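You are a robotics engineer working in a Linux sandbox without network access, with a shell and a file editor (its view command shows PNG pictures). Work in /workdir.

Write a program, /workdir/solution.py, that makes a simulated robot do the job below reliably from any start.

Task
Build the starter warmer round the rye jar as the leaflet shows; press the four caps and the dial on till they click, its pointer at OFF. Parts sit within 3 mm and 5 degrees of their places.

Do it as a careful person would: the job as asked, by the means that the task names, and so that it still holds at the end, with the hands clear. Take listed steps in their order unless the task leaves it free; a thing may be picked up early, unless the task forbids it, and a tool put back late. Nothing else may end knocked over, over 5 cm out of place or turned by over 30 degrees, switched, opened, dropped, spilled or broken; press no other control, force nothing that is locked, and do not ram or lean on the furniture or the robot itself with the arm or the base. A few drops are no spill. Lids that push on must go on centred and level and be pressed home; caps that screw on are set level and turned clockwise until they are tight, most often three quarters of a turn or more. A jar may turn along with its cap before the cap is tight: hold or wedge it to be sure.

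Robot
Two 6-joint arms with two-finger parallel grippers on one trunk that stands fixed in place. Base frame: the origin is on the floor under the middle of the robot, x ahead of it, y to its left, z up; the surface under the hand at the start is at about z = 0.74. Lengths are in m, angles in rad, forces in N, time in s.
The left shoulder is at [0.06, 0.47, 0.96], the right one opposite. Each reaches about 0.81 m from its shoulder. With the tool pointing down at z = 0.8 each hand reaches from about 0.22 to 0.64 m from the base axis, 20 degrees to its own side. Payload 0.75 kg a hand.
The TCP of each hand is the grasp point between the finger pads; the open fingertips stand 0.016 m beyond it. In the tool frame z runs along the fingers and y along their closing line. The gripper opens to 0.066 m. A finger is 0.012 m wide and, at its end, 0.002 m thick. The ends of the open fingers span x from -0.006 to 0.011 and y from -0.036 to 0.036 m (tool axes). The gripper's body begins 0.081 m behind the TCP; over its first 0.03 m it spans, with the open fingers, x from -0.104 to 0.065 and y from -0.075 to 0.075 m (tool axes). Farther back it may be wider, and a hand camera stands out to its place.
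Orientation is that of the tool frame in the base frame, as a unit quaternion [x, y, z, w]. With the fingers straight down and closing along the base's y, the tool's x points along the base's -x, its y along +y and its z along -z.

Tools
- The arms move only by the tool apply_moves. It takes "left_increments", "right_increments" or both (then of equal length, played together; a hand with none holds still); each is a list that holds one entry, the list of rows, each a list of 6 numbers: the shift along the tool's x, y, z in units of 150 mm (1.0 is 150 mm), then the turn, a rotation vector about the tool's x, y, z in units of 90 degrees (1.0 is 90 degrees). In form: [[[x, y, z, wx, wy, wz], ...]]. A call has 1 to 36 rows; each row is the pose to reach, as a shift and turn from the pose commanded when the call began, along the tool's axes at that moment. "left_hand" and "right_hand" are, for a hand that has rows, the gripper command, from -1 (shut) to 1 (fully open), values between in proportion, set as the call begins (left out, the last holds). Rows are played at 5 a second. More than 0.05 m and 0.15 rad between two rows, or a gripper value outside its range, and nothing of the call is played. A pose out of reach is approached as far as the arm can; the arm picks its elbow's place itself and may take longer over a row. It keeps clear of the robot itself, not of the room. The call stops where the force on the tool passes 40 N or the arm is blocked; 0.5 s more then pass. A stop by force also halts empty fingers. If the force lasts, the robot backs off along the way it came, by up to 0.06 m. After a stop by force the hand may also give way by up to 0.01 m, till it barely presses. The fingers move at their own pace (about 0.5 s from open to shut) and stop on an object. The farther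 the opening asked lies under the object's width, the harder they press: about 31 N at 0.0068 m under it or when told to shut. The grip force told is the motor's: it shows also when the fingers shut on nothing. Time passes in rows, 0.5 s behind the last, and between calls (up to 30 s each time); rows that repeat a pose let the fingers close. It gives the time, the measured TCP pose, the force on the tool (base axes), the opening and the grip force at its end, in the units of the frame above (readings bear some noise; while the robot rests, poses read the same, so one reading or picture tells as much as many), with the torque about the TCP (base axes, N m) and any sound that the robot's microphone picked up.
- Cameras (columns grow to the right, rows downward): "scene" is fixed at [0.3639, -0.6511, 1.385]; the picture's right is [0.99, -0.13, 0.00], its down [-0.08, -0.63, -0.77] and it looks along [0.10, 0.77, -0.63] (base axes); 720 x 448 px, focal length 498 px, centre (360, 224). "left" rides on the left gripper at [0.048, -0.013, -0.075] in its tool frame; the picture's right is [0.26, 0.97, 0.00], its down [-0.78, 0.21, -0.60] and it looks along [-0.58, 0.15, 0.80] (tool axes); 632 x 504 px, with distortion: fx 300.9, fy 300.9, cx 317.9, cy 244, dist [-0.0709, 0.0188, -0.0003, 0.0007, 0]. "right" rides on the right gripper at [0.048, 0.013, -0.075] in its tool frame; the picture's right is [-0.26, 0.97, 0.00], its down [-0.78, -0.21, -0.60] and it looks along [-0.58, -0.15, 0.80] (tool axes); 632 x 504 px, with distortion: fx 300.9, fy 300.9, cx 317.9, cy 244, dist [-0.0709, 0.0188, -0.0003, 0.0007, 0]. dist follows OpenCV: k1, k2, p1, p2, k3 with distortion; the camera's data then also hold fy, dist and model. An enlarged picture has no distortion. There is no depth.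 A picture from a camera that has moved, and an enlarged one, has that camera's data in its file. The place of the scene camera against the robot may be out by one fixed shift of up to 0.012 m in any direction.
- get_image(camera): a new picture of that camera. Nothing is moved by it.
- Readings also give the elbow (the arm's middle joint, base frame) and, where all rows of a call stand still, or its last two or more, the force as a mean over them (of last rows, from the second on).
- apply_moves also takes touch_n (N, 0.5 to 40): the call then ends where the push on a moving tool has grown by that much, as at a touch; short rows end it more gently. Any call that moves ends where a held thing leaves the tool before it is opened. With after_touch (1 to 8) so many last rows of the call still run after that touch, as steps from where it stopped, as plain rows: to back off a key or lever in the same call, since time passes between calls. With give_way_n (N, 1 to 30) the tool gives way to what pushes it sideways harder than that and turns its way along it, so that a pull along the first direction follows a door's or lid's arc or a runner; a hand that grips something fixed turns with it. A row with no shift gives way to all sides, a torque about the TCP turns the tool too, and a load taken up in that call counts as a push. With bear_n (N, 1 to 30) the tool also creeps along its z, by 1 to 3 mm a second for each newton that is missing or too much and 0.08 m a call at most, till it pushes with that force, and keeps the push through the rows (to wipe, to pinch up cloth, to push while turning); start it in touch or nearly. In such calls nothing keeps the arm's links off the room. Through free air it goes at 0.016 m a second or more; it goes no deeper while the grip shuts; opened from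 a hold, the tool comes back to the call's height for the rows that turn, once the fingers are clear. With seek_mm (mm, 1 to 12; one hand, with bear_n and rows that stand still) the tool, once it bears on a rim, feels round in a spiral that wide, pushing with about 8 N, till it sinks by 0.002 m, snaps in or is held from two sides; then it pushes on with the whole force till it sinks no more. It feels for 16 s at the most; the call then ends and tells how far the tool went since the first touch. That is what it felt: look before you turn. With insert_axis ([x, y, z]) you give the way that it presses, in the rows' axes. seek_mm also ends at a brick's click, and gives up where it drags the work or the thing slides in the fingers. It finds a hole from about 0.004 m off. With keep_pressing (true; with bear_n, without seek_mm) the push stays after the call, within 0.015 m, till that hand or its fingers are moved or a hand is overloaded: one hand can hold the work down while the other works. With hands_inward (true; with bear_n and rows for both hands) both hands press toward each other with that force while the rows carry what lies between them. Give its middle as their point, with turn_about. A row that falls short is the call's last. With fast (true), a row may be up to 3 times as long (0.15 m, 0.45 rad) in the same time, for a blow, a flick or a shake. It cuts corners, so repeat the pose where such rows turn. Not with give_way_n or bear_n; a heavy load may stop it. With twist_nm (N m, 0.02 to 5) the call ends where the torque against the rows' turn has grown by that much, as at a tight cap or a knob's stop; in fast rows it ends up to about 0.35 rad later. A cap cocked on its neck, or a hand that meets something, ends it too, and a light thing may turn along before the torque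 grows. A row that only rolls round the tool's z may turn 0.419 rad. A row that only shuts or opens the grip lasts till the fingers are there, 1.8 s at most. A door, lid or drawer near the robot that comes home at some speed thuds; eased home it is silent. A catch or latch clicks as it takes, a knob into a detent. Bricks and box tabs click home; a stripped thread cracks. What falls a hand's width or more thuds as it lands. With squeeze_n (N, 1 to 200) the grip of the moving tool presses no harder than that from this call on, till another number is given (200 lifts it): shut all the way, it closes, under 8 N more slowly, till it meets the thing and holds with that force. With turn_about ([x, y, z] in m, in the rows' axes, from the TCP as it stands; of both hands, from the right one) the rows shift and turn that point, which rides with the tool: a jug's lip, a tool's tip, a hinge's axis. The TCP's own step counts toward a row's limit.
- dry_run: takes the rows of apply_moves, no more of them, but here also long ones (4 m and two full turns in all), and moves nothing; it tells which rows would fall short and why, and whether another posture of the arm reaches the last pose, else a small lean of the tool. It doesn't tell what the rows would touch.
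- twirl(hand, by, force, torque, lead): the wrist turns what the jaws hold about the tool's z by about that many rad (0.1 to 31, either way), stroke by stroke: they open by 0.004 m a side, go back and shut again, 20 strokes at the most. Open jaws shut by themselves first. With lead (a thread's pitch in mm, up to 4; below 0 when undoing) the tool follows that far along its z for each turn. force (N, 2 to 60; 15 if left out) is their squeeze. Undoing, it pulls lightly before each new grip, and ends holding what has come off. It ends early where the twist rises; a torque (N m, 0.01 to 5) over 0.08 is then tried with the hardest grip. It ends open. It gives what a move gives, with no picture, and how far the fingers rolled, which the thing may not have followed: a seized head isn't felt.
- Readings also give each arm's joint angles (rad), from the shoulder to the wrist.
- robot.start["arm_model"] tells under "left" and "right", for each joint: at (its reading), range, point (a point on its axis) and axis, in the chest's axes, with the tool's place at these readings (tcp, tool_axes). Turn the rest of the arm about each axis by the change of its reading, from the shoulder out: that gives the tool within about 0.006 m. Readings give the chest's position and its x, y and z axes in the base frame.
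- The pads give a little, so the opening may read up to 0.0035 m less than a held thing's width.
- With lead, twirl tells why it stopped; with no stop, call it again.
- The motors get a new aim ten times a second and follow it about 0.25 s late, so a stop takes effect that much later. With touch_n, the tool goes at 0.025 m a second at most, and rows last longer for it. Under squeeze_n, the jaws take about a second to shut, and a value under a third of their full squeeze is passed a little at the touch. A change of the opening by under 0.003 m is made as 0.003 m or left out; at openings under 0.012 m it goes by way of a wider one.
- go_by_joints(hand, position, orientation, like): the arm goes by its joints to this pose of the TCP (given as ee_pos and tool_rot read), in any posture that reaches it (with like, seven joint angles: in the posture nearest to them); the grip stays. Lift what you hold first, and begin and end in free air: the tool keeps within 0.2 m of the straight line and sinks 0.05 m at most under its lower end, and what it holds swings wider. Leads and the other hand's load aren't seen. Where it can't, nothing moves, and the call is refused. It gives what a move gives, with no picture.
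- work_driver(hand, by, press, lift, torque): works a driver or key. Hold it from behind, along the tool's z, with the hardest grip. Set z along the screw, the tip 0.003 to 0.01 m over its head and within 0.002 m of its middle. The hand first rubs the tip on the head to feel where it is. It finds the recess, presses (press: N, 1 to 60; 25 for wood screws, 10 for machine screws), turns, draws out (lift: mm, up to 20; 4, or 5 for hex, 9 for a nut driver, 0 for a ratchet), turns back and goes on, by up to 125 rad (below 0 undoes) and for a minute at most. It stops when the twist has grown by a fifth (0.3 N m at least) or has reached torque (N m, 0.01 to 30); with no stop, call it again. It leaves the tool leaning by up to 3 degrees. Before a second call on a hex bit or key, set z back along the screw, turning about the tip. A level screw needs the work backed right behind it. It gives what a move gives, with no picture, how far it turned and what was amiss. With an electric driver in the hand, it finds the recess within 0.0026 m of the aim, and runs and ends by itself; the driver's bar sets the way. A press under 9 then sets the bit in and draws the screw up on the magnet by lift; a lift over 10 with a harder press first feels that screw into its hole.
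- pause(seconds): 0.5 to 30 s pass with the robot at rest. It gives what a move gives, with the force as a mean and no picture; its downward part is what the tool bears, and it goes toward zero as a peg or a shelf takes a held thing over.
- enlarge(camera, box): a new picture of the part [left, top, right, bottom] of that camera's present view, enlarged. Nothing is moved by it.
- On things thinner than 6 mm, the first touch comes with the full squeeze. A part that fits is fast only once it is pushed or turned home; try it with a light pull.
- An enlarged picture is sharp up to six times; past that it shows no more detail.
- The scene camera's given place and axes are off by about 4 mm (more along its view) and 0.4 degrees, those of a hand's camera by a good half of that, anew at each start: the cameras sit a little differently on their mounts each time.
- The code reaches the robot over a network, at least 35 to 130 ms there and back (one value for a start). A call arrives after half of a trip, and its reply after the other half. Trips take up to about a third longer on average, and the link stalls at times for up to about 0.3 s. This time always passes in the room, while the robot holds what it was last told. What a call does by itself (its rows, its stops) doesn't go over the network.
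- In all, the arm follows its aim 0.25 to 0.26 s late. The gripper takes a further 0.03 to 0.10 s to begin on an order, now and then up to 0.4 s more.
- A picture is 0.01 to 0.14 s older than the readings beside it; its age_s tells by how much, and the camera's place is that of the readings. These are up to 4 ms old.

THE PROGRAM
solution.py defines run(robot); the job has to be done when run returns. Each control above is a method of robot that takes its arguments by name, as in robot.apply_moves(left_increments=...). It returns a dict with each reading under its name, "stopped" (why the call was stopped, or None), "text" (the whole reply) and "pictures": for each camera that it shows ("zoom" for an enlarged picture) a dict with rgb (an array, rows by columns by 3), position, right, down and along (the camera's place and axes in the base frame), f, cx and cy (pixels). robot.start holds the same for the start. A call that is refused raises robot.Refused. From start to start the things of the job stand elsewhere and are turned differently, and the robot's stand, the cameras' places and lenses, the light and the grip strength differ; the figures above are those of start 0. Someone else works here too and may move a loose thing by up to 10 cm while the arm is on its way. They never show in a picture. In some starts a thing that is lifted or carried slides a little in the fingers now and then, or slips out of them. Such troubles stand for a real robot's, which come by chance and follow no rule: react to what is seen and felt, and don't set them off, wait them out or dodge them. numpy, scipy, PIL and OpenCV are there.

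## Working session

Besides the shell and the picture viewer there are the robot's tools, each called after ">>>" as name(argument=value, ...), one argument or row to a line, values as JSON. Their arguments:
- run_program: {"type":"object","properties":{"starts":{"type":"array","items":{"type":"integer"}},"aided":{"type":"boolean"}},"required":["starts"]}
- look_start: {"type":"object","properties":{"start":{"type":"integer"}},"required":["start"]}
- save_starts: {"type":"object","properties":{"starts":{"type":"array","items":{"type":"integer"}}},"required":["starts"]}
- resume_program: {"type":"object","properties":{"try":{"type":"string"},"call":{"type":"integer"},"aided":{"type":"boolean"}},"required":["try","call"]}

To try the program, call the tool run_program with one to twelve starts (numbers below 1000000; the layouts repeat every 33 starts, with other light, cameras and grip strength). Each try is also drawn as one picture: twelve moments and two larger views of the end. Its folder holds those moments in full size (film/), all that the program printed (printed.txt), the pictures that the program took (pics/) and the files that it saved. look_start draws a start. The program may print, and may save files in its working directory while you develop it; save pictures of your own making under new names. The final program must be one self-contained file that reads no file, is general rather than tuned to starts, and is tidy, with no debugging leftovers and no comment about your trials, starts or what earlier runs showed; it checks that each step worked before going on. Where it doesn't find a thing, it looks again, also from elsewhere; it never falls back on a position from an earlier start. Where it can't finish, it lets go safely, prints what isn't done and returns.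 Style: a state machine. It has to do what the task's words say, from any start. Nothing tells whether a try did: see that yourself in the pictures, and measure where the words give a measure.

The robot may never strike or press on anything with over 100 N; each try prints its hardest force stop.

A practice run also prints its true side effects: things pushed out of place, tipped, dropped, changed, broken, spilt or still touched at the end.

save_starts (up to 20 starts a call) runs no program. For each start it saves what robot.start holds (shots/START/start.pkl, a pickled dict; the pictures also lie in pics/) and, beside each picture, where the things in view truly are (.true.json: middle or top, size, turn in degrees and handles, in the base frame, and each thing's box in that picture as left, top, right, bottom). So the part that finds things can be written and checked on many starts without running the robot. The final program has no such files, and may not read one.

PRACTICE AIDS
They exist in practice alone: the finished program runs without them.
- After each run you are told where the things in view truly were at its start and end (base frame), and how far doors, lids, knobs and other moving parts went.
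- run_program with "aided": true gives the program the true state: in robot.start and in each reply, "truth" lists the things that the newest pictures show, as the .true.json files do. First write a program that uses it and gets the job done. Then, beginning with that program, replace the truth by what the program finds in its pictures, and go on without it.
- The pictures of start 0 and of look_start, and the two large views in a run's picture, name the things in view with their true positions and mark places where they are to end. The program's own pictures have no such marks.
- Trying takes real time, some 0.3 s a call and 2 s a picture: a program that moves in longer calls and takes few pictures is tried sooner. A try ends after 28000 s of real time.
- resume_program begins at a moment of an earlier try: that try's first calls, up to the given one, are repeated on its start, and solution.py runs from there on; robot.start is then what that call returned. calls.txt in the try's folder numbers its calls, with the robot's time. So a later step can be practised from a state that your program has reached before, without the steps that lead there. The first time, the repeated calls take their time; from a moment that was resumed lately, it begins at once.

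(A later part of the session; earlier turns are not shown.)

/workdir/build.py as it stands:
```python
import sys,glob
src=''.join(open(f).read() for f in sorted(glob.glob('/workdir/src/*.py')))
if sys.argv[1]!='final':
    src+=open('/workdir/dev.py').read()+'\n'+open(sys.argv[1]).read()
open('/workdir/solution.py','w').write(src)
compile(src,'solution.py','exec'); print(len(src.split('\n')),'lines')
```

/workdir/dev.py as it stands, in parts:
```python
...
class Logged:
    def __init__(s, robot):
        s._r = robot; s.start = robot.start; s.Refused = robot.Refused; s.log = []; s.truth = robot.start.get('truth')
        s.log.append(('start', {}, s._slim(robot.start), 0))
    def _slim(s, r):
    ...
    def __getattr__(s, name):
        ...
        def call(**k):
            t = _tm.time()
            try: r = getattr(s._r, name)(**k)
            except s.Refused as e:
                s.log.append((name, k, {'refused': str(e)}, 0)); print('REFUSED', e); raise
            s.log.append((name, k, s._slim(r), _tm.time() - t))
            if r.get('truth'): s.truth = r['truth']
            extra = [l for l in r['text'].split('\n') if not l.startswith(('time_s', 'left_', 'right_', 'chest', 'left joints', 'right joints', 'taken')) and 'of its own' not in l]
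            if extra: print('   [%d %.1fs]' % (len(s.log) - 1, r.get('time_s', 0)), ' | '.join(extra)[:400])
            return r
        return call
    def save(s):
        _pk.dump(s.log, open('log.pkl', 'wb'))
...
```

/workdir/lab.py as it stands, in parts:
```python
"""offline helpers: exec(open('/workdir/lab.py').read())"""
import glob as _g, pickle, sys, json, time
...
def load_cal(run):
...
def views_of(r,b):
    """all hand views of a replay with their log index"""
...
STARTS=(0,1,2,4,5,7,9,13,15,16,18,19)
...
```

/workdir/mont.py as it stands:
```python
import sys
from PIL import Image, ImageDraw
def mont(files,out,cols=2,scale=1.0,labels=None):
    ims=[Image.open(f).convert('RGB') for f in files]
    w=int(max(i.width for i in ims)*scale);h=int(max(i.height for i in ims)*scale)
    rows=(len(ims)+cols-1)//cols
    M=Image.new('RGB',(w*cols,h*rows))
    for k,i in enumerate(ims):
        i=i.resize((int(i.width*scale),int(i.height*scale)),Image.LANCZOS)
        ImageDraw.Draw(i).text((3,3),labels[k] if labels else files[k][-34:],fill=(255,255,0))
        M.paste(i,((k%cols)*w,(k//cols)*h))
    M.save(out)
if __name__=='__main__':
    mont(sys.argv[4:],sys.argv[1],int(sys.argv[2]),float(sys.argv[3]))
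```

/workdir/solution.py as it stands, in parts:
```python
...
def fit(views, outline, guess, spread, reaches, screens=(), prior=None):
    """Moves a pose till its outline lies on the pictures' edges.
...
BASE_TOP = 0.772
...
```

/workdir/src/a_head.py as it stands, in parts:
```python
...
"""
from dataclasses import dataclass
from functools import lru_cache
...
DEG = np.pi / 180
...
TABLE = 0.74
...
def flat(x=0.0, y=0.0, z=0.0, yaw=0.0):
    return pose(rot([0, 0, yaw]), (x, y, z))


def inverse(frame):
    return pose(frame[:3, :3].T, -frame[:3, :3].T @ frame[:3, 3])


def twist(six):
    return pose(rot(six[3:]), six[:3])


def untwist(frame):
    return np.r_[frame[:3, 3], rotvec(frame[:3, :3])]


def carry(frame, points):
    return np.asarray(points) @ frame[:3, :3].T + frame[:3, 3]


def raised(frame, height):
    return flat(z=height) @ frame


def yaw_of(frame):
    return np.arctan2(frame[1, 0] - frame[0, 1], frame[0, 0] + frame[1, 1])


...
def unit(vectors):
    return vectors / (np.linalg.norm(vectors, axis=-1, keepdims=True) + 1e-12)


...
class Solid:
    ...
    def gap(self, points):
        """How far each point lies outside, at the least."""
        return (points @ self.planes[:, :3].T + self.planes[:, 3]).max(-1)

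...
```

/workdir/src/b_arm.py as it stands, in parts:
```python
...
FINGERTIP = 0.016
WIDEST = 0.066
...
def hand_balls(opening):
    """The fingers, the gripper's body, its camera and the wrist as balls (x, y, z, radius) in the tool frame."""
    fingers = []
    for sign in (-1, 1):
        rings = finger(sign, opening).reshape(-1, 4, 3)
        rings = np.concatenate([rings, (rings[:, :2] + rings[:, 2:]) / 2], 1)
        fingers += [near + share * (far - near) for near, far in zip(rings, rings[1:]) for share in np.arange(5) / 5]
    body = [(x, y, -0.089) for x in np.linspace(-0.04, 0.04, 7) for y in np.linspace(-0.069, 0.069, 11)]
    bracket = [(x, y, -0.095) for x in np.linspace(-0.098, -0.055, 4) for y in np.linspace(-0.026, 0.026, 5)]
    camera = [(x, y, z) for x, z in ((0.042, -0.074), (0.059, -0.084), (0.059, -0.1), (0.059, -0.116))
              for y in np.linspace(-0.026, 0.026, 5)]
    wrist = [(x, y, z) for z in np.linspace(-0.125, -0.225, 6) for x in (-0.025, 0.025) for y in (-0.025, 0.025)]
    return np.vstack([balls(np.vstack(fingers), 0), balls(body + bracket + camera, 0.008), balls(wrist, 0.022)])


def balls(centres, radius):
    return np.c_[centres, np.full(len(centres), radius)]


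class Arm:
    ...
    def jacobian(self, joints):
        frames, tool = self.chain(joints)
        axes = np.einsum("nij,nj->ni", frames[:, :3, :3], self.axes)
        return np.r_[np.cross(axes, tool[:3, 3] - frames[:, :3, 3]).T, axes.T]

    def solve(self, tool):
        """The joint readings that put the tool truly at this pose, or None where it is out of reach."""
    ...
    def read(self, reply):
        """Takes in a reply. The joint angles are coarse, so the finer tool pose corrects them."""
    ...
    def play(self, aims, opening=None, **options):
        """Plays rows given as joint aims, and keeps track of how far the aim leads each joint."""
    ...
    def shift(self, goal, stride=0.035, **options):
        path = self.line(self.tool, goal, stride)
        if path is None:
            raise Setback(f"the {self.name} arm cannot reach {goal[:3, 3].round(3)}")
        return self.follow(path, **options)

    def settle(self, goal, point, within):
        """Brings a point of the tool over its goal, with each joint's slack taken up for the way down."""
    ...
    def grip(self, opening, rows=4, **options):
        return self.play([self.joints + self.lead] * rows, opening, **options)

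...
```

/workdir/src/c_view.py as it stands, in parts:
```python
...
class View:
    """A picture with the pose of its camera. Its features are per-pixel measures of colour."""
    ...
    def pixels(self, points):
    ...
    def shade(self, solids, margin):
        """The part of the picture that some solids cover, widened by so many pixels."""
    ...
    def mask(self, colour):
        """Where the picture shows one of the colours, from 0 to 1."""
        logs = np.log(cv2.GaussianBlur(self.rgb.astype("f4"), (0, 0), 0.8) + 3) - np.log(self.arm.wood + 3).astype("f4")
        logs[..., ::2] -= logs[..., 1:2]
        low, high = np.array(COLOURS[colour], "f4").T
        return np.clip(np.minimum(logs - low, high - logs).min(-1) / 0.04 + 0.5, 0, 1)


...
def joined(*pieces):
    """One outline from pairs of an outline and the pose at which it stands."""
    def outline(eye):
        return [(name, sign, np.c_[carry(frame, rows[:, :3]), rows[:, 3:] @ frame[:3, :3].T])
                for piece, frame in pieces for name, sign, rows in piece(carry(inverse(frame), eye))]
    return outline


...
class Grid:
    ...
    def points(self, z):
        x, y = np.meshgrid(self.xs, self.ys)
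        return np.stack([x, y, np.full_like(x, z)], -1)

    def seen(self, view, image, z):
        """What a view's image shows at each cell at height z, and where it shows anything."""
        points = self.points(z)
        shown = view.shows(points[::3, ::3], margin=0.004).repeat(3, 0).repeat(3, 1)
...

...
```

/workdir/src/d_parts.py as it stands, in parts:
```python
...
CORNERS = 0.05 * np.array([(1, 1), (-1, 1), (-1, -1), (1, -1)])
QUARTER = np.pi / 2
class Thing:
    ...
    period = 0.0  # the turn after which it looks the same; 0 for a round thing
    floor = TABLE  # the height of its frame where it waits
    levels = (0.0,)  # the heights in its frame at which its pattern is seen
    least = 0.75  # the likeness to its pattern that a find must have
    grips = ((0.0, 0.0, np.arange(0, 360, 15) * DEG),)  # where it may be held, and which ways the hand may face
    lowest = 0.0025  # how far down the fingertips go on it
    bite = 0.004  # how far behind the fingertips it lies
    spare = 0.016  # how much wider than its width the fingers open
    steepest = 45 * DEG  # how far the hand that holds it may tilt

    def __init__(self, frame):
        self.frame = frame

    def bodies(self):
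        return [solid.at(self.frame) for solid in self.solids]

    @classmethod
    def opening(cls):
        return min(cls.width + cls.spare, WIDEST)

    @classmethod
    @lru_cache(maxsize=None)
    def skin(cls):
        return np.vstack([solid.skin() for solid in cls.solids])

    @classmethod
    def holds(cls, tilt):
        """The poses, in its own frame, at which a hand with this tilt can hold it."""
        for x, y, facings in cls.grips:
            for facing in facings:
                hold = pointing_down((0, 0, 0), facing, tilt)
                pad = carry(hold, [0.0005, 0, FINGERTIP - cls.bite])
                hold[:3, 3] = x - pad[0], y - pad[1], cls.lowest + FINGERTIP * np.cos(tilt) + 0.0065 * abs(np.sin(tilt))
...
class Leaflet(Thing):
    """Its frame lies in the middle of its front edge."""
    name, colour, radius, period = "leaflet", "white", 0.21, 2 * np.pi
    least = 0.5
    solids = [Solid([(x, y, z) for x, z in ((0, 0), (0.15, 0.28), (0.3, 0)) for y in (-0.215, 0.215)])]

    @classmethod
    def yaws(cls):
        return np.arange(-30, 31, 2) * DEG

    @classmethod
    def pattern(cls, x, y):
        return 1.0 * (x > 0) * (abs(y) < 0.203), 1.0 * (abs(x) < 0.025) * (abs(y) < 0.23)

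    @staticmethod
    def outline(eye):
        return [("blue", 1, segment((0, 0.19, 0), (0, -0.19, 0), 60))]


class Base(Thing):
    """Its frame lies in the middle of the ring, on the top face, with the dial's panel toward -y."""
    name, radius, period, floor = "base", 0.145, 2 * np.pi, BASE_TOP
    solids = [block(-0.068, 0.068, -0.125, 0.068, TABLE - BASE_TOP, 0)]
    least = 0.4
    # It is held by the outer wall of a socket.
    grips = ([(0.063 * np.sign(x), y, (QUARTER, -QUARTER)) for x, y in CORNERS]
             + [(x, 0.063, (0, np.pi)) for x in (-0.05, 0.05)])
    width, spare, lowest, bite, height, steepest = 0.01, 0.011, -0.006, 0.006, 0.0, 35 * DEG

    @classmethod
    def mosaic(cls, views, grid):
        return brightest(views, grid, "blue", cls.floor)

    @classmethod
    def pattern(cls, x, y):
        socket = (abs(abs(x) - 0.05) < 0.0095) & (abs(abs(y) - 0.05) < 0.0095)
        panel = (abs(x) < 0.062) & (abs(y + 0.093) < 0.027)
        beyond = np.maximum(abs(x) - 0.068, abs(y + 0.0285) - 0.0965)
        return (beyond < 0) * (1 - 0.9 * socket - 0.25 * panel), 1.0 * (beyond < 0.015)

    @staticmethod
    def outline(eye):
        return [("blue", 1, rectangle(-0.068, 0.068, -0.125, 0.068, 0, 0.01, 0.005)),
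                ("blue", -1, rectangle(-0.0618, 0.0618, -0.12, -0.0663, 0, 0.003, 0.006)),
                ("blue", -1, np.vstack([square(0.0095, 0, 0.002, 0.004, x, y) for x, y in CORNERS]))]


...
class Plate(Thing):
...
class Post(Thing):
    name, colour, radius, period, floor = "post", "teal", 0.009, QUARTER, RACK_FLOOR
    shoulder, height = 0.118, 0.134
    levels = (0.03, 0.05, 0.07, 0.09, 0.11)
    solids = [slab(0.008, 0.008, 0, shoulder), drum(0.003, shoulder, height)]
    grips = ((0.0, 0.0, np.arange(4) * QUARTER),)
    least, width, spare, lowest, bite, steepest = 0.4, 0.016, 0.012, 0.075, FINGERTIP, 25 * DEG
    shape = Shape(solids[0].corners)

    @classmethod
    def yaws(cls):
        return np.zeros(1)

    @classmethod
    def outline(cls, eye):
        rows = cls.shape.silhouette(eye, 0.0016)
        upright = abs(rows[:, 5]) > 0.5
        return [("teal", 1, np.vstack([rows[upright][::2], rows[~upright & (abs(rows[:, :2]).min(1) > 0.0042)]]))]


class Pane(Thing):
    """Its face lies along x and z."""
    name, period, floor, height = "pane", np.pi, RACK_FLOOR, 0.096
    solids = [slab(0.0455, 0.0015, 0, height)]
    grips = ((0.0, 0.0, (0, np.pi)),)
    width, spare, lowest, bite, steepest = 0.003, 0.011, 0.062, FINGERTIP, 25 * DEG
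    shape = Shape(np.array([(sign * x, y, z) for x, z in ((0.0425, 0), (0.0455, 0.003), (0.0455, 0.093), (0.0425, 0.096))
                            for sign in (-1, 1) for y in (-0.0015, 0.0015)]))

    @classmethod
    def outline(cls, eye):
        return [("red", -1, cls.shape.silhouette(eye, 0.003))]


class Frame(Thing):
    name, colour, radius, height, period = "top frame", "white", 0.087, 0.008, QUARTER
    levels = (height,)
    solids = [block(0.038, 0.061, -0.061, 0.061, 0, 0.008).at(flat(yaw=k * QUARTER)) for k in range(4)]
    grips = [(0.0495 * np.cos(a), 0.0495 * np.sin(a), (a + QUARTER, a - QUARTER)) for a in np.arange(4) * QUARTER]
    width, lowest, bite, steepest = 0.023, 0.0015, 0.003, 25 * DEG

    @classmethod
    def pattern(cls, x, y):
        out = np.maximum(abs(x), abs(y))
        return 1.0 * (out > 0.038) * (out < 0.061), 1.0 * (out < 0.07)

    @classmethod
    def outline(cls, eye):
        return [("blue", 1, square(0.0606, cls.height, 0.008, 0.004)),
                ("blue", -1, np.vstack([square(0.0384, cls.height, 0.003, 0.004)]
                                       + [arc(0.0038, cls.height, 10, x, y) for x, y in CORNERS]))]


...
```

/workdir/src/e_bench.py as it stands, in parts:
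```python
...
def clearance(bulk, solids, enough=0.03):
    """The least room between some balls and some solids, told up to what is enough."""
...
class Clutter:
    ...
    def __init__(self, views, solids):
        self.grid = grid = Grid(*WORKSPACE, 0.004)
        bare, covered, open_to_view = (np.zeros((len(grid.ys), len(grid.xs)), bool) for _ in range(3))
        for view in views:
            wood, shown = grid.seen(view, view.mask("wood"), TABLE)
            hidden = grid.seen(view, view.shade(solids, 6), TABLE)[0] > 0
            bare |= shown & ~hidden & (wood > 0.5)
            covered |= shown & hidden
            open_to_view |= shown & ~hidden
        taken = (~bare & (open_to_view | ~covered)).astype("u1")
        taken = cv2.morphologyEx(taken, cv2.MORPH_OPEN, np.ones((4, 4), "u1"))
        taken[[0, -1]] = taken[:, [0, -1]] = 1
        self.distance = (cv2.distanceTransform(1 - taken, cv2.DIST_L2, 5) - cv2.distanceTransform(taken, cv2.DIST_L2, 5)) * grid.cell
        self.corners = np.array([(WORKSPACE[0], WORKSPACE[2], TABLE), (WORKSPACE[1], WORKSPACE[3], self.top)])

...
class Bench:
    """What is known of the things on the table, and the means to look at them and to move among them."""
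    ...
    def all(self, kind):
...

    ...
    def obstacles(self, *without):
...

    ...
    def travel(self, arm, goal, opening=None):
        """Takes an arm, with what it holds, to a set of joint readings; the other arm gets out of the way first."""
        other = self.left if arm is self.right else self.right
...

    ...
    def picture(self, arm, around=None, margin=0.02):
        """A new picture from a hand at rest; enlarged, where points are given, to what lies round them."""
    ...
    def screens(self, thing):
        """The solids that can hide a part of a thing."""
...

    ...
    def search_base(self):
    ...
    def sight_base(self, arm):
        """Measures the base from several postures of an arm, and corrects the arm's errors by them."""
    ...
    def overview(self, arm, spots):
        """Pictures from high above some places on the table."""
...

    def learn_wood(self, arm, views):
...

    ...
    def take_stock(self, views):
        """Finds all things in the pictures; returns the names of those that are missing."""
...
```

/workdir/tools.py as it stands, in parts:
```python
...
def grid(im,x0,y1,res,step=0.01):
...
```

View /workdir/tmp/a.png

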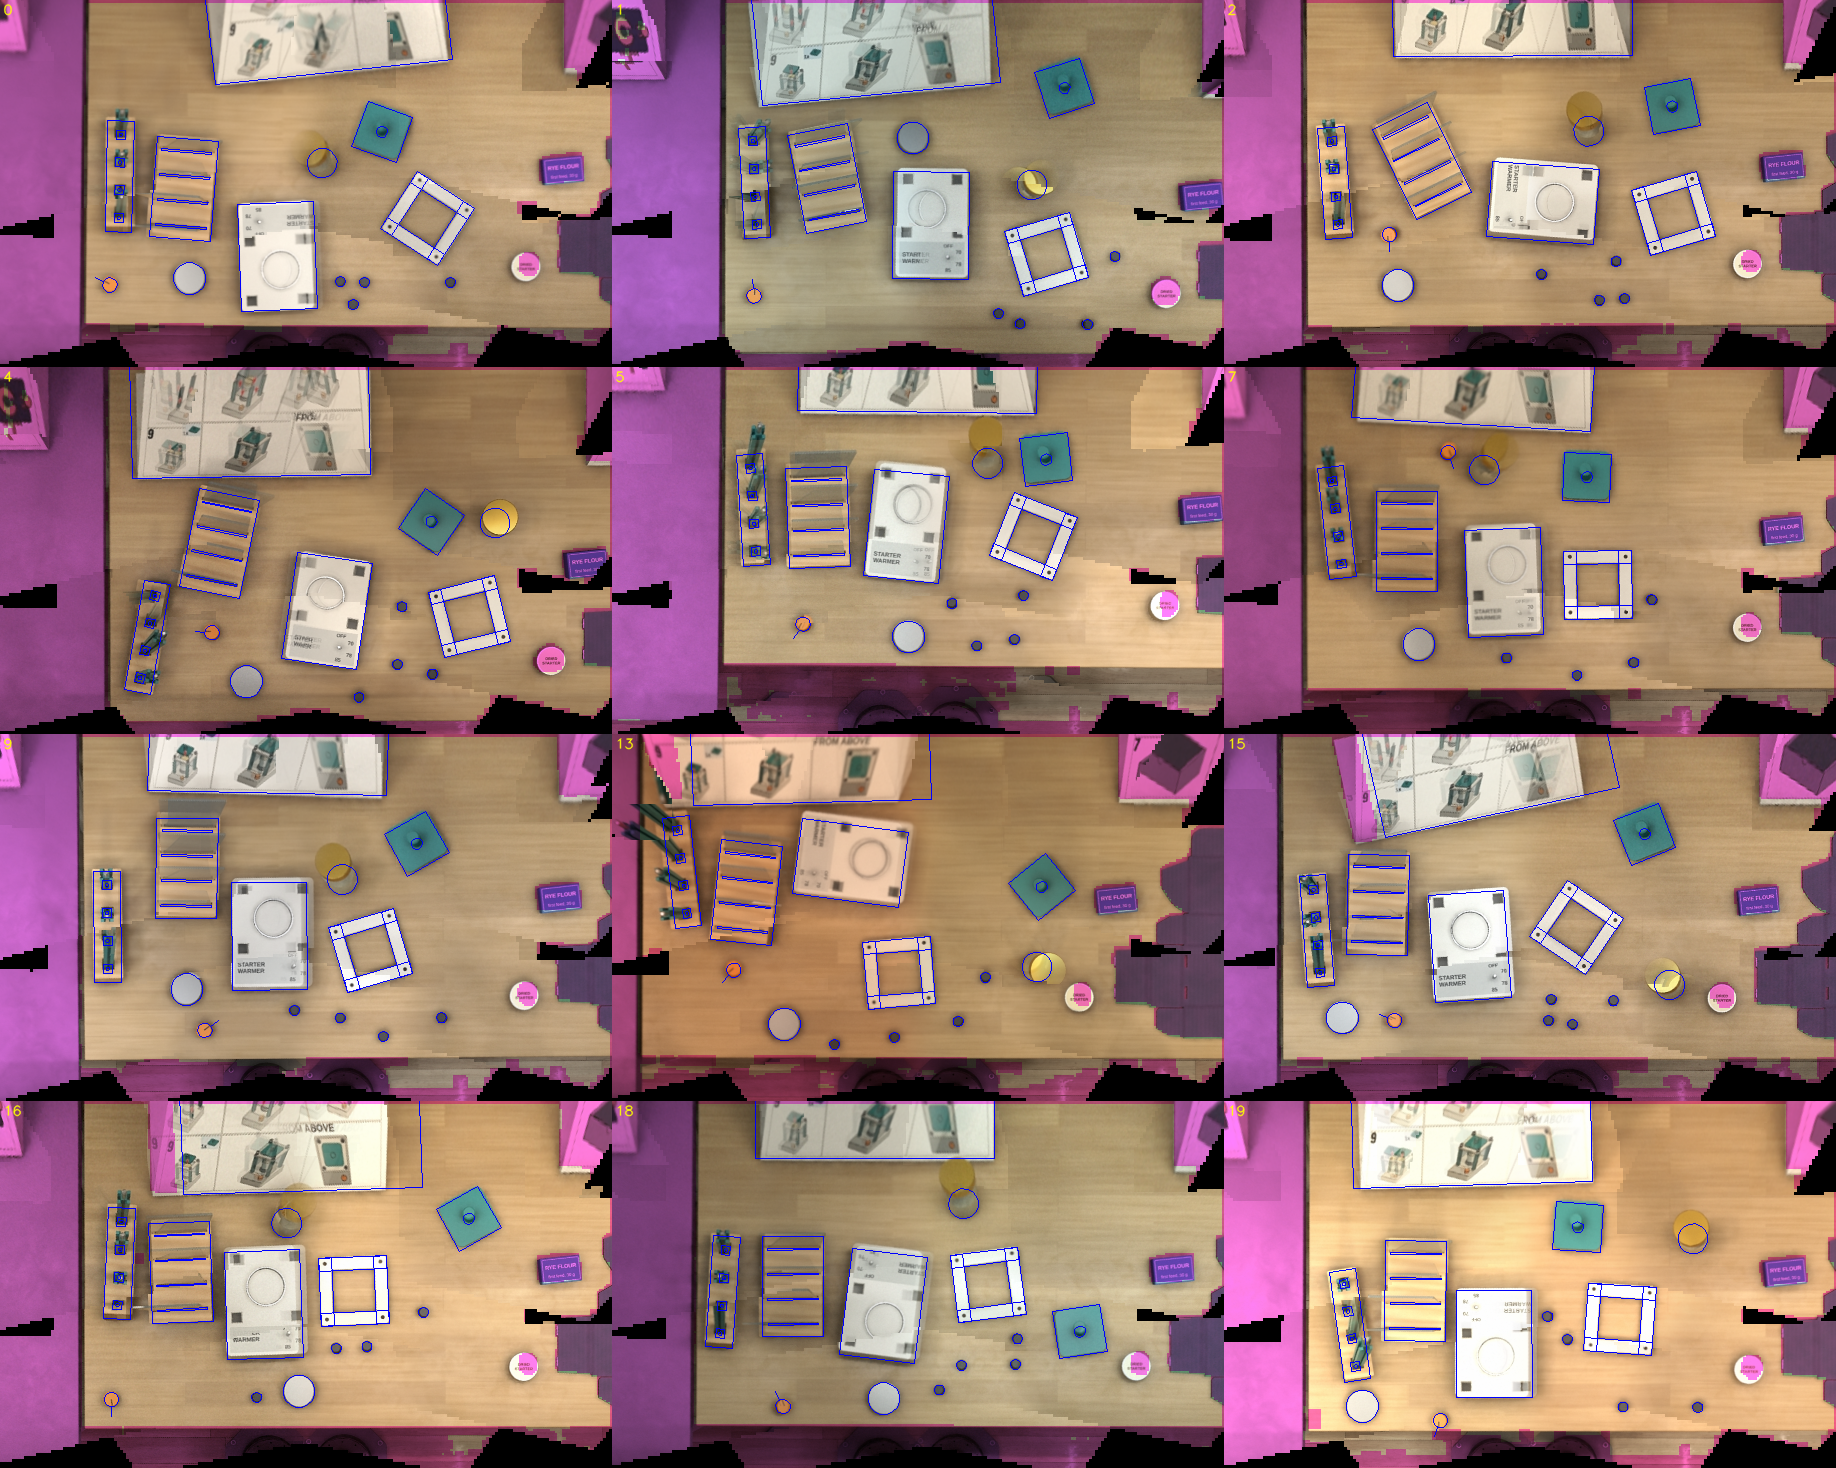

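```bash
cd /workdir && python3 - <<'E'
s=open('src/e_bench.py').read()
a=s.index("        bare, covered, open_to_view");b=s.index("        taken = cv2.morphologyEx")
s=s[:a]+'''        bare, steepest = np.zeros((2, len(grid.ys), len(grid.xs)))
        for view in views:
            wood, shown = grid.seen(view, view.mask("wood"), TABLE)
            hidden = grid.seen(view, view.shade(solids, 6), TABLE)[0] > 0
            steep = shown * np.where(hidden, 0.01, unit(view.eye - grid.points(TABLE))[..., 2])
            bare, steepest = np.where(steep > steepest, np.maximum(wood, hidden), bare), np.maximum(steep, steepest)
        patches = cv2.connectedComponents(cv2.morphologyEx((bare > 0.5).astype("u1"), cv2.MORPH_OPEN, np.ones((3, 3), "u1")))[1]
        taken = (patches != np.bincount(patches[patches > 0]).argmax()).astype("u1")
'''+s[b:]
open('src/e_bench.py','w').write(s)
s=open('src/d_parts.py').read()
s=s.replace('"leaflet", "white", 0.21','"leaflet", "wood", 0.21').replace("return 1.0 * (x > 0) * (abs(y) < 0.203), 1.0 * (abs(x) < 0.025) * (abs(y) < 0.23)","return 1.0 - (x > 0) * (abs(y) < 0.203), 1.0 * (abs(x - 0.01) < 0.03) * (abs(y) < 0.23)")
s=s.replace("    steepest = 45 * DEG  # how far the hand that holds it may tilt\n","    tilts = (-20, 45)  # how far, in degrees, the hand that holds it may tilt\n    lift = 0.012  # how far it goes straight up from where it waits\n")
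s=s.replace("width, spare, lowest, bite, height, steepest = 0.01, 0.011, -0.006, 0.006, 0.0, 35 * DEG","width, spare, lowest, bite, height, tilts = 0.01, 0.011, -0.006, 0.006, 0.0, (-20, 35)")
s=s.replace("least, width, spare, lowest, bite, steepest = 0.4, 0.016, 0.012, 0.075, FINGERTIP, 25 * DEG","least, width, spare, lowest, bite, tilts, lift = 0.4, 0.016, 0.012, 0.075, FINGERTIP, (-25, 10), 0.028")
s=s.replace("width, spare, lowest, bite, steepest = 0.003, 0.011, 0.062, FINGERTIP, 25 * DEG","width, spare, lowest, bite, tilts, lift = 0.003, 0.011, 0.062, FINGERTIP, (-25, 15), 0.028")
s=s.replace("width, lowest, bite, steepest = 0.023, 0.0015, 0.003, 25 * DEG","width, lowest, bite, tilts = 0.023, 0.0015, 0.003, (-20, 25)")
open('src/d_parts.py','w').write(s)
s=open('src/b_arm.py').read()
s=s.replace("balls(body + bracket + camera, 0.008), balls(wrist, 0.022)","balls(body + bracket + camera, 0.011), balls(wrist, 0.025)")
open('src/b_arm.py','w').write(s)
E
cat > src/f_plan.py <<'E'


# ---------------------------------------------------------------- planning

SOCKET_DEPTH = 0.015
SHOULDERS = Post.shoulder - SOCKET_DEPTH  # how high the frame lies over the base
HOVER = 0.022  # how high over its way in a part is first held
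LEAST_BEND = 0.56  # the elbow's reading at the longest reach that leaves room to correct


@dataclass(eq=False)
class Seat:
    """A part's place on the base."""
    kind: type
    place: np.ndarray
    rise: float  # how far the part goes in
    period: float  # the turn after which the part fits again; 0 if it fits at any turn
    part: Thing = None

    def targets(self, base):
        return [base @ self.place @ flat(yaw=yaw) for yaw in np.arange(0, 2 * np.pi - 1e-6, self.period or 15 * DEG)]


def leaflet_steps():
    """The seats of the leaflet's steps 2 to 9. Within a step the order is free."""
    return [[Seat(Dial, flat(0.035, -0.093, 0.001, QUARTER), 0.011, 2 * np.pi)],
            [Seat(Plate, flat(), 0.003, 0)],
            [Seat(Jar, flat(z=Plate.height), 0.0, 0)],
            [Seat(Post, flat(x, y, -SOCKET_DEPTH), SOCKET_DEPTH, QUARTER) for x, y in CORNERS],
            [Seat(Pane, flat(yaw=k * QUARTER) @ flat(y=0.05), SHOULDERS, np.pi) for k in range(4)],
            [Seat(Frame, flat(z=SHOULDERS), Post.height - Post.shoulder, QUARTER)],
            [Seat(Cap, flat(x, y, SHOULDERS + Frame.height), 0.008, 0) for x, y in CORNERS],
            [Seat(Lid, flat(z=SHOULDERS + Frame.height - 0.008), 0.008, QUARTER)]]


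@dataclass
class Plan:
    """One arm's way to take a part and put it somewhere."""
    cost: float
    arm: Arm
    part: Thing
    hold: np.ndarray  # the tool's pose in the part's frame
    target: np.ndarray  # the part's pose at the end


def standing_off(kind, hold):
    """The hold drawn back along the fingers till their tips are well over the part."""
    return hold @ flat(z=(kind.height - kind.lowest + 0.016) / hold[2, 2])


def strain(arm, tools, opening, solids):
    """How awkward some tool poses are for an arm; endless where it cannot take them or would touch something."""
    postures = []
    for tool in tools:
        postures.append(arm.solve(tool))
        if postures[-1] is None or postures[-1][2] < LEAST_BEND:
            return np.inf
    postures = np.array(postures)
    bulk = np.vstack([arm.bulk(joints, hand_balls(opening)) for joints in postures])
    if clearance(bulk, solids) < 0.0005:
        return np.inf
    tight = max(0.0, 1 - clearance(bulk + [0, 0, 0.007, 0], solids) / 0.008)
    stretched, straight = max(0.0, 1.0 - postures[:, 2].min()), max(0.0, 0.7 - postures[:, 4].min())
    near_end = max(0.0, abs(postures[:, 5]).max() - 2.6)
    return 4 * tight + 12 * stretched ** 2 + 20 * (straight ** 2 + near_end) + 0.05 * (postures[0, [3, 5]] ** 2).sum()


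def best_plan(bench, parts, targets, rise, limit=np.inf):
    """The easiest way for either arm to put one of some parts at one of some poses, or None."""
    kind, best, known = type(parts[0]), None, {}
    for degrees in sorted(range(kind.tilts[0], kind.tilts[1] + 1, 5), key=abs):
        tilting = (degrees / 15) ** 2
        holds = [hold for hold in kind.holds(degrees * DEG) if kind.fits_hand(hold)]
        for part in parts:
            solids = bench.obstacles(part)
            for arm, hold in itertools.product(bench.arms, holds):
                if tilting >= (best.cost if best else limit):
                    return best
                tool = part.frame @ hold
                cost = tilting + strain(arm, (tool, raised(tool, part.lift), part.frame @ standing_off(kind, hold)),
                                        kind.opening(), solids)
                for target in targets:
                    if cost >= (best.cost if best else limit):
                        break
                    tool = target @ hold
                    key = arm.name, (tool.round(4) + 0.0).tobytes()
                    if key not in known:
                        known[key] = strain(arm, [raised(tool, up) for up in (0, rise / 2, rise + HOVER)], kind.opening(), solids)
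                    if cost + known[key] < (best.cost if best else limit):
                        best = Plan(cost + known[key], arm, part, hold, target)
    return best
E
python3 - <<'E'
s=open('/workdir/src/a_head.py').read()
s=s.replace("from dataclasses","import itertools\nfrom dataclasses")
open('/workdir/src/a_head.py','w').write(s)
s=open('/workdir/src/d_parts.py').read()
s=s.replace('''    @classmethod
    def yaws(cls):
        return np.arange(0, cls.period''','''    @classmethod
    def fits_hand(cls, hold):
        """Whether the gripper's body and the camera stay clear of it."""
        body = hand_balls(WIDEST)[hand_balls(WIDEST)[:, 3] > 0]
        return all((solid.gap(carry(hold, body[:, :3])) > body[:, 3]).all() for solid in cls.solids)

    @classmethod
    def yaws(cls):
        return np.arange(0, cls.period''')
open('/workdir/src/d_parts.py','w').write(s)
s=open('/workdir/dev.py').read()
s=s.replace("    def save(s):","""    def note(s, *a):
        print('  ', *[np.round(x, 1) if isinstance(x, (np.ndarray, np.floating)) else x for x in a])
    def spy(s, p, half=0.09):
        c = s.start['pictures'].get('scene') or s.scene
        v = View(c); u = v.pixels(np.array(p)); h = half * v.focal / np.linalg.norm(np.array(p) - v.eye)
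        s.enlarge(camera='scene', box=[int(x) for x in np.clip([u[0] - h * 1.6, u[1] - h, u[0] + h * 1.6, u[1] + h], 0, [720, 448, 720, 448])])
    def mark(s, state, label):
        n = s.offset + len(s.log) - 1
        class P(_pk.Pickler):
            def persistent_id(_, o):
                if o is s: return ('robot',)
                if isinstance(o, type) and globals().get(o.__name__) is o and o.__module__ == __name__: return ('class', o.__name__)
        P(open('ck_%d.pkl' % n, 'wb')).dump((state, n, s.scene))
        print('@%d %.0fs %s' % (n, max(l[2].get('time_s', 0) for l in s.log[-4:]), label))
    def restore(s):
        if s.start['time_s'] < 1: return None
        class U(_pk.Unpickler):
            def persistent_load(_, p): return s if p[0] == 'robot' else globals()[p[1]]
        state, s.offset, s.scene = U(open(open('/workdir/resume.txt').read().strip(), 'rb')).load()
        return state
    def save(s):""")
s=s.replace("s.truth = robot.start.get('truth')\n","s.truth = robot.start.get('truth'); s.offset = 0; s.scene = robot.start.get('pictures', {}).get('scene')\n")
s=s.replace("c = s.start['pictures'].get('scene') or s.scene","c = s.scene")
s=s.replace("(len(s.log) - 1, r.get('time_s', 0))","(s.offset + len(s.log) - 1, r.get('time_s', 0))")
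open('/workdir/dev.py','w').write(s)
s=open('/workdir/lab.py').read()
s+='''
class Quiet:
    def note(s,*a): print('  ',*[np.round(x,1) if isinstance(x,(np.ndarray,np.floating)) else x for x in a])
def load_ck(path,robot=None):
    class U(pickle.Unpickler):
        def persistent_load(_,p): return (robot or Quiet()) if p[0]=='robot' else globals()[p[1]]
    return U(open('/workdir/runs/'+path+'.pkl','rb')).load()[0]
'''
open('/workdir/lab.py','w').write(s)
E
cat > exp/t_plan.py <<'E'
exec(open('/workdir/lab.py').read())
B={}
for n in STARTS:
    r,b,c=load_cal(f'009_start{n}');V=[v for v in views_of(r,b) if c['tags'].get(v.index)=='survey']
    for a in b.arms:b.learn_wood(a,[v for v in V if v.arm is a])
    b.take_stock(V);b.robot=b.left.robot=b.right.robot=None;b.lenses=None;B[n]=b
    print(n,b.all(Leaflet)[0].frame[:2,3],end=' ')
pickle.dump(B,open('/workdir/tmp/benches.pkl','wb'))
E
python3 exp/t_plan.py; cat > exp/t_plan2.py <<'E'
exec(open('/workdir/lab.py').read())
B=pickle.load(open('/workdir/tmp/benches.pkl','rb'))
for n,b in B.items():
    t0=time.time();out='%2d L%.2f R%.2f'%(n,*[np.linalg.norm(a.shoulder[:2]-b.base.frame[:2,3]) for a in b.arms]);used=[]
    for step in leaflet_steps():
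        out+=' '+step[0].kind.name[:4]+':'
        for seat in sorted(step,key=lambda s:-np.linalg.norm((b.base.frame@s.place)[:2,3]-b.left.shoulder[:2])):
            parts=[p for p in b.all(seat.kind) if p not in used]
            p=best_plan(b,parts,seat.targets(b.base.frame),seat.rise)
            out+='%s%d,'%(p.arm.name[0],np.round(np.arcsin(-p.hold[2,0])/DEG)) if p else '-,'
            part=p.part if p else parts[0];used.append(part);part.frame=b.base.frame@seat.place
    print(out,'%.0fs'%(time.time()-t0))
E
python3 exp/t_plan2.py
```

```text
0 [ 0.709 -0.032] 1 [0.668 0.092] 2 [0.739 0.048] 4 [0.643 0.108] 5 [0.758 0.004] 7 [0.734 0.104] 9 [0.734 0.08 ] 13 [0.715 0.252] 15 [0.688 0.112] 16 [0.676 0.08 ] 18 [0.736 0.084] 19 [0.688 0.108]  0 L0.50 R0.60 dial:l-5, heat:l0, jar:r25, post:l5,l0,l0,l0, pane:l-10,l-5,l-5,l-10, top :r5, cap:r10,r-5,r30,r-20, lid:r20, 8s
 1 L0.63 R0.61 dial:l-15, heat:-, jar:r15, post:-,l-25,l-20,l5, pane:-,-,l-20,l-20, top :r10, cap:r15,r0,r35,r-20, lid:r25, 9s
 2 L0.66 R0.59 dial:l0, heat:l20, jar:r25, post:-,-,-,l10, pane:-,-,l-25,-, top :r5, cap:r15,r0,l30,r15, lid:r15, 8s
 4 L0.62 R0.57 dial:l5, heat:r15, jar:r5, post:-,l-20,l-20,l0, pane:-,-,l-20,l-20, top :r0, cap:r5,r0,r25,r15, lid:r10, 8s
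 5 L0.68 R0.72 dial:l20, heat:l30, jar:r40, post:-,-,-,l-20, pane:-,-,-,-, top :-, cap:r40,l40,r25,r45, lid:r45, 13s
 7 L0.59 R0.67 dial:-, heat:l5, jar:l35, post:-,l10,l10,l0, pane:-,-,l-10,l-10, top :r25, cap:l30,l15,-,r35, lid:r35, 12s
 9 L0.59 R0.70 dial:l0, heat:l10, jar:r40, post:-,l-15,l10,l0, pane:-,-,l-10,l-10, top :-, cap:l30,l15,l15,r40, lid:r40, 12s
13 L0.66 R0.79 dial:l0, heat:l20, jar:-, post:-,-,l-25,l10, pane:-,-,l-25,-, top :l25, cap:l45,l35,l25,l30, lid:-, 15s
15 L0.55 R0.73 dial:l-5, heat:l-10, jar:r45, post:l-20,l5,l5,l0, pane:l-20,l-20,l-5,l-10, top :-, cap:l20,l5,l5,l30, lid:-, 11s
16 L0.58 R0.71 dial:l-10, heat:l5, jar:l35, post:-,l10,l10,l0, pane:-,-,l-10,l-10, top :-, cap:l25,l10,l25,r45, lid:r40, 12s
18 L0.55 R0.67 dial:l10, heat:l0, jar:r40, post:l-20,l5,l0,l0, pane:l-20,l-15,l5,l-5, top :r25, cap:l20,l15,r15,r35, lid:r30, 11s
19 L0.50 R0.63 dial:l5, heat:l-15, jar:r20, post:l5,l0,l0,l0, pane:l-10,l-5,l-5,l-10, top :r15, cap:r15,r-10,r35,r35, lid:r30, 7s
```

```bash
cd /workdir && cat > src/g_hands.py <<'E'


# ---------------------------------------------------------------- handling

class Moved(Setback):
    """A thing is not where it was last seen."""


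class Slipped(Setback):
    """A part has left the fingers."""


def level(frame, z):
    return flat(*frame[:2, 3], z, yaw_of(frame))


class Hands:
    """Picks parts up and puts them down, each time guided by the hand's own camera."""

    def __init__(self, bench):
        self.bench, self.robot = bench, bench.robot
        self.seats = []  # the seats that are filled

    def sight(self, arm, thing, reaches=COARSE):
        """Measures a waiting thing from close by; returns its pose as this posture of the arm shows it."""
        bench = self.bench
        view = bench.picture(arm, np.vstack([solid.corners for solid in thing.bodies()]), 0.015)
        found = fit([view], thing.outline, thing.frame, [0.005, 0.005, 0.003, 0.004, 0.004, 0.05], reaches, bench.screens(thing))
        self.robot.note("sight", thing.name, untwist(inverse(thing.frame) @ found.frame) * 1e3, round(found.support, 2), found.count)
        if found.support < 0.5 or found.count < 15:
            raise Moved(f"the {thing.name} is not where it was")
        thing.frame = level(found.frame, thing.frame[2, 3])
        return level(found.frame, found.frame[2, 3])

    def grasp(self, arm, part, hold):
        """Shuts the fingers on a part, looking at it on the way down and once more before they close."""
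        self.bench.travel(arm, arm.solve(part.frame @ standing_off(type(part), hold)), part.opening())
        seen = self.sight(arm, part)
        arm.shift(seen @ standing_off(type(part), hold) @ flat(z=0.006))
        arm.shift(seen @ hold @ flat(z=-0.003), stride=0.012)
        arm.settle(seen @ hold, np.zeros(3), 0.0012)
        seen = self.sight(arm, part, FINE)
        astray = untwist(inverse(seen @ hold) @ arm.tool)
        arm.grip(0)
        self.robot.note("grip", astray * 1e3, arm.opening * 1e3)
        if abs(arm.opening - part.width + 0.001) > 0.004:
            raise Moved(f"the fingers did not close on the {part.name}")
        return hold @ twist(astray * [1, 0, 1, 0, 1, 0])

    def pick(self, plan):
        arm, part = plan.arm, plan.part
        arm.hold, arm.load = self.grasp(arm, part, plan.hold), part
        arm.shift(raised(arm.tool, part.lift), stride=0.01)

    def check_hold(self, arm, view):
        """Measures how the part lies in the fingers."""
        part = arm.load
        if arm.opening < part.width - 0.005 or arm.opening < 0.0005:
            raise Slipped(f"the {part.name} slipped out of the fingers")
        found = fit([view], joined((part.outline, inverse(arm.hold))), view.tool,
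                    [0.002, 0.0007, 0.0015, 0.004, 0.015, 0.02], FINE)
        self.robot.note("hold", untwist(inverse(view.tool) @ found.frame) * 1e3, round(found.support, 2), found.count)
        arm.hold = arm.hold @ inverse(found.frame) @ view.tool
        part.frame = view.tool @ inverse(arm.hold)

    def sight_assembly(self, arm, view):
        """Measures the base with what stands on it; returns its pose as this posture of the arm shows it."""
        bench, base = self.bench, self.bench.base
        pieces = [(Base.outline, np.eye(4))]
        found = fit([view], joined(*pieces), base.frame, [0.003, 0.003, 0.003, 0.004, 0.004, 0.02], COARSE[1:], bench.screens(base))
        self.robot.note("base", untwist(inverse(base.frame) @ found.frame) * 1e3, round(found.support, 2), found.count)
        self.move_base(found.frame)
        return found.frame

    def move_base(self, frame):
        before, self.bench.base.frame = self.bench.base.frame, level(frame, BASE_TOP)
        for seat in self.seats:
            seat.part.frame = self.bench.base.frame @ inverse(before) @ seat.part.frame

    def seat(self, plan, seat):
        """Carries the held part over its seat and lowers it in."""
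        arm, part, bench = plan.arm, plan.part, self.bench
        place = inverse(bench.base.frame) @ plan.target
        bench.travel(arm, arm.solve(raised(plan.target, seat.rise + HOVER) @ arm.hold))
        for gap in (0.004, 0.003):
            view = bench.picture(arm)
            self.check_hold(arm, view)
            target = self.sight_assembly(arm, view) @ place
            goal = raised(target, seat.rise + gap) @ arm.hold
            if gap > 0.0035:
                arm.shift(raised(goal, 0.003))
            arm.settle(goal, inverse(arm.hold)[:3, 3], 0.0005)
        self.robot.spy(target[:3, 3] + [0, 0, 0.03])
        reply = arm.shift(raised(target, -0.002) @ arm.hold, stride=0.005, rest=1)
        short = (inverse(target) @ arm.tool @ inverse(arm.hold))[:3, 3]
        self.robot.note("down", short * 1e3, arm.force)
        part.frame = bench.base.frame @ place
        return target

    def let_go(self, arm):
        part, hold = arm.load, arm.hold
        arm.grip(part.opening())
        arm.load = None
        arm.shift(arm.tool @ inverse(hold) @ standing_off(type(part), hold), stride=0.012)
E
cat > exp/r_a.py <<'E'
def setup(robot):
    b=Bench(robot);b.search_base();V=[]
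    for arm in b.arms:
        m=b.sight_base(arm);v=b.overview(arm,SURVEY_SPOTS[arm.name]);b.learn_wood(arm,v);V+=v
    print('missing',b.take_stock(V))
    h=Hands(b);h.steps=leaflet_steps();robot.mark(h,'surveyed');return h
def dev_run(robot):
    h=robot.restore() or setup(robot);b=h.bench
    for step in h.steps[:3]:
        for seat in sorted(step,key=lambda s:-np.linalg.norm((b.base.frame@s.place)[:2,3]-b.left.shoulder[:2])):
            if seat.part: continue
            parts=[p for p in b.all(seat.kind) if p not in [s.part for s in h.seats]]
            p=best_plan(b,parts,seat.targets(b.base.frame),seat.rise);arm=p.arm
            print(p.part.name,arm.name,'tilt %.0f cost %.1f'%(np.arcsin(-p.hold[2,0])/DEG,p.cost))
            h.pick(p);t=h.seat(p,seat)
            if seat.kind is Dial:
                robot.mark(h,'dial on')
                for k in range(8):
                    aim=arm.joints+arm.lead if k==0 else aim
                    start=aim;arm.lead=start-arm.joints
                    aim=aim+np.linalg.solve(arm.jacobian(arm.joints),[0,0,-.004,0,0,0])
                    r=arm.play([aim]*3)
                    robot.note('press',(inverse(t)@arm.tool@inverse(arm.hold))[:3,3]*1e3,arm.force,(aim-arm.joints)*1e3)
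                    if 'click' in r['text'] or arm.force[2]>30:break
                arm.lead=aim-arm.joints;arm.play([arm.joints+arm.band.mean(0)]*2)
            h.let_go(arm);seat.part=p.part;h.seats.append(seat)
            b.picture(arm);robot.spy(t[:3,3]);robot.mark(h,'done')
E
python3 build.py exp/r_a.py
```

```text
1501 lines
```

>>> run_program(
  starts=[0],
)

```text
start 0: the program ran to its end; ended at 238 s after 136 calls; force stops 0; side effects: none; picture: runs/013_start0/film.png
truly, at the start (base frame, m): warmer base middle [0.378, 0.064, 0.762], turned 93.0 degrees; heat plate middle [0.338, 0.223, 0.746], turned -98.0 degrees; rye starter jar middle [0.548, -0.014, 0.778], turned 30.0 degrees; corner post middle [0.446, 0.35, 0.813], turned -90.0 degrees; warmer pane middle [0.432, 0.239, 0.794], turned -94.0 degrees; corner post middle [0.496, 0.35, 0.813], turned -90.0 degrees; warmer pane middle [0.477, 0.236, 0.794], turned -94.0 degrees; corner post middle [0.546, 0.35, 0.813], turned -90.0 degrees; warmer pane middle [0.522, 0.233, 0.794], turned -94.0 degrees; corner post middle [0.596, 0.35, 0.813], turned -90.0 degrees; warmer pane middle [0.567, 0.23, 0.794], turned -94.0 degrees; top frame middle [0.449, -0.206, 0.744], turned 148.0 degrees; warmer lid middle [0.606, -0.122, 0.755], turned 71.0 degrees; post cap middle [0.293, -0.072, 0.746], turned -91.0 degrees; post cap middle [0.334, -0.049, 0.746], turned -169.0 degrees; post cap middle [0.333, -0.093, 0.746], turned -34.0 degrees
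truly, at the end (base frame, m): warmer base middle [0.378, 0.064, 0.762], turned 93.0 degrees; heat plate middle [0.35, 0.063, 0.779], turned -126.0 degrees; rye starter jar middle [0.548, -0.014, 0.778], turned 30.0 degrees; corner post middle [0.446, 0.35, 0.813], turned -90.0 degrees; corner post middle [0.496, 0.35, 0.813], turned -90.0 degrees; warmer pane middle [0.477, 0.236, 0.794], turned -94.0 degrees; corner post middle [0.546, 0.35, 0.813], turned -90.0 degrees; warmer pane middle [0.522, 0.233, 0.794], turned -94.0 degrees; corner post middle [0.596, 0.35, 0.813], turned -90.0 degrees; warmer pane middle [0.567, 0.23, 0.794], turned -94.0 degrees; top frame middle [0.449, -0.206, 0.744], turned 148.0 degrees; warmer lid middle [0.606, -0.122, 0.755], turned 71.0 degrees; post cap middle [0.293, -0.072, 0.746], turned -91.0 degrees; post cap middle [0.334, -0.049, 0.746], turned -169.0 degrees; post cap middle [0.333, -0.093, 0.746], turned -34.0 degrees; post cap middle [0.334, -0.247, 0.746], turned 43.0 degrees
[-0.1  0.1  0.8 -0.  -5.  -1. ] 0.8 45
   base [-0.1  0.1  0.4 -1.5  0.8  1.6] 0.92 55
   settle [0.2 0.8 0.2]
   settle [-1.1 -1.9 -1.4]
   settle [1.6 0.7 0.7]
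   settle [-0.8  0.7 -2.7]
   settle [-0.3  1.2  2.5]
   settle [ 2.2 -2.2  1.7]
   down [0.1 1.4 2.2] [ 0.4 -0.6 10.5]
@82 161s dial on
   press [-0.1  1.6  2. ] [-0.1  2.4 17. ] [  2.1  13.2  10.    1.  -13.2  -0.3]
   press [-0.2  1.4  1.4] [-0.6  1.5 17.8] [  0.5  22.2   5.4   6.1 -13.   -4.3]
   press [-0.2  1.7  0.6] [-3.5  4.6 18.1] [  0.4  29.1   3.6   5.6 -14.8  -6. ]
   [86 165.4s] heard: snap
   press [ 0.3  2.2 -7.7] [-0.7  0.3 12.6] [-1.4 21.7  2.2  5.7 -5.8 -6.9]
   press [ 0.2  2.2 -7.9] [-4.9  4.7 18. ] [ -1.1  28.9   2.2   5.7 -12.2  -6.4]
   press [ 0.4  2.4 -9. ] [-7.7  7.7 22.7] [ -1.8  34.1   3.    6.6 -17.6  -5.6]
   press [ 0.1  2.4 -9. ] [-9.7  8.9 31. ] [ -1.6  41.2   4.5   7.4 -25.2  -5.8]
@94 173s done
heat plate left tilt -0 cost 0.0
   sight heat plate [-0.3  0.2  0.1  0.2  1.2  0. ] 1.0 72
   settle [ 0.2 -1.4 -1.9]
   settle [-0.8  1.5 -0.5]
   settle [-0.9 -1.1 -0.7]
   settle [-0.3  0.2  1.5]
   sight heat plate [ 0.1  0.1 -0.1 -0.3  2.2 -0.1] 0.99 71
   grip [ 0.4 -0.  -1.6 -1.7 -2.5 -4.8] 56.7
   hold [-0.1 -0.3 -0.   0.2  3.2 -0. ] 0.53 31
   base [ 0.4  0.  -0.2 -0.3 -0.6  3.6] 0.97 125
   settle [-3.7 -0.1 -2. ]
   settle [ 2.7 -0.4  0.7]
   settle [-1.9  0.8 -1.2]
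   settle [-0.5 -0.4  0.9]
   settle [-0.1  0.9 -2. ]
   settle [-0.1 -1.7  1.6]
   hold [-0.  -0.   0.  -0.   2.6  0. ] 0.48 28
   base [ 0.  -0.  -0.1 -0.9 -0.8 -1.1] 1.0 123
   settle [ 0.2  1.3 -0.2]
   settle [-0.3 -0.6 -0.1]
   settle [1.  0.6 0.4]
   settle [-0.3  0.2 -1.6]
   down [-0.4 -0.4  1. ] [-1.3  3.7  2.5]
@125 217s done
jar right tilt 25 cost 3.3
   sight jar [ 0.4  0.6 -1.4 -3.2  2.2  0.9] 0.79 87
   settle [-2.1  1.4 -3.1]
   settle [1.  0.7 2.3]
   settle [ 0.7 -2.  -1.3]
   settle [-1.1  0.7 -1.4]
   settle [-0.1  0.3  0.7]
   sight jar [  0.2   0.2  -1.7  -1.3   2.8 -11.8] 0.49 54
Traceback (most recent call last):
  File "solution.py", line 1470, in run
    try: dev_run(robot)
  File "solution.py", line 1488, in dev_run
    h.pick(p);t=h.seat(p,seat)
  File "solution.py", line 1367, in pick
    arm.hold, arm.load = self.grasp(arm, part, plan.hold), part
  File "solution.py", line 1357, in grasp
    seen = self.sight(arm, part, FINE)
  File "solution.py", line 1346, in sight
    raise Moved(f"the {thing.name} is not where it was")
<run_path>.Moved: the jar is not where it was
```

```bash
cd /workdir && wc -l src/*.py | tail -9; head -32 runs/013_start0/printed.txt; ls runs/013_start0/pics/*.png | tail -22 | xargs -n1 basename | tr '\n' ' '; python3 mont.py tmp/a.png 4 0.62 $(ls runs/013_start0/pics/*.png | tail -16)
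```

```text
  188 src/a_head.py
  230 src/b_arm.py
  236 src/c_view.py
  314 src/d_parts.py
  256 src/e_bench.py
   91 src/f_plan.py
  104 src/g_hands.py
 1419 total
missing []
@54 99s surveyed
dial left tilt -5 cost 0.5
   sight dial [ 0.8  0.9  0.7 -2.1  0.5  1.8] 0.9 77
   settle [ 1.5 -0.1  0.8]
   settle [-0.9 -0.3  1.1]
   sight dial [ 0.1 -0.3 -0.9 -0.4  0.1  5.2] 0.6 52
   grip [ 0.8 -1.  -2.6 -3.2  1.8  8.8] 25.8
   hold [ -0.2  -0.2  -0.4   0.3 -11.5 -12.9] 0.68 39
   base [-0.4  0.   0.5 -1.6  0.8 -4.3] 0.88 68
   settle [-2.1 -0.  -2.8]
   settle [-1.1 -1.8 -0.3]
   settle [ 3.  -0.3 -0.5]
   settle [-1.  -0.4  1.5]
   settle [-1.3  1.6  0.3]
   settle [ 1.6 -0.8 -1.3]
   hold [-0.1  0.1  0.8 -0.  -5.  -1. ] 0.8 45
   base [-0.1  0.1  0.4 -1.5  0.8  1.6] 0.92 55
   settle [0.2 0.8 0.2]
   settle [-1.1 -1.9 -1.4]
   settle [1.6 0.7 0.7]
   settle [-0.8  0.7 -2.7]
   settle [-0.3  1.2  2.5]
   settle [ 2.2 -2.2  1.7]
   down [0.1 1.4 2.2] [ 0.4 -0.6 10.5]
@82 161s dial on
   press [-0.1  1.6  2. ] [-0.1  2.4 17. ] [  2.1  13.2  10.    1.  -13.2  -0.3]
   press [-0.2  1.4  1.4] [-0.6  1.5 17.8] [  0.5  22.2   5.4   6.1 -13.   -4.3]
   press [-0.2  1.7  0.6] [-3.5  4.6 18.1] [  0.4  29.1   3.6   5.6 -14.8  -6. ]
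   [86 165.4s] heard: snap
   press [ 0.3  2.2 -7.7] [-0.7  0.3 12.6] [-1.4 21.7  2.2  5.7 -5.8 -6.9]
   press [ 0.2  2.2 -7.9] [-4.9  4.7 18. ] [ -1.1  28.9   2.2   5.7 -12.2  -6.4]
055_zoom.png 058_zoom.png 061_right.png 063_right.png 065_right.png 068_right.png 072_zoom.png 078_zoom.png 083_left.png 092_left.png 100_zoom.png 114_left.png 115_zoom.png 117_zoom.png 125_zoom.png 130_left.png 139_left.png 144_zoom.png 149_left.png 150_zoom.png 153_zoom.png 162_zoom.png 
```

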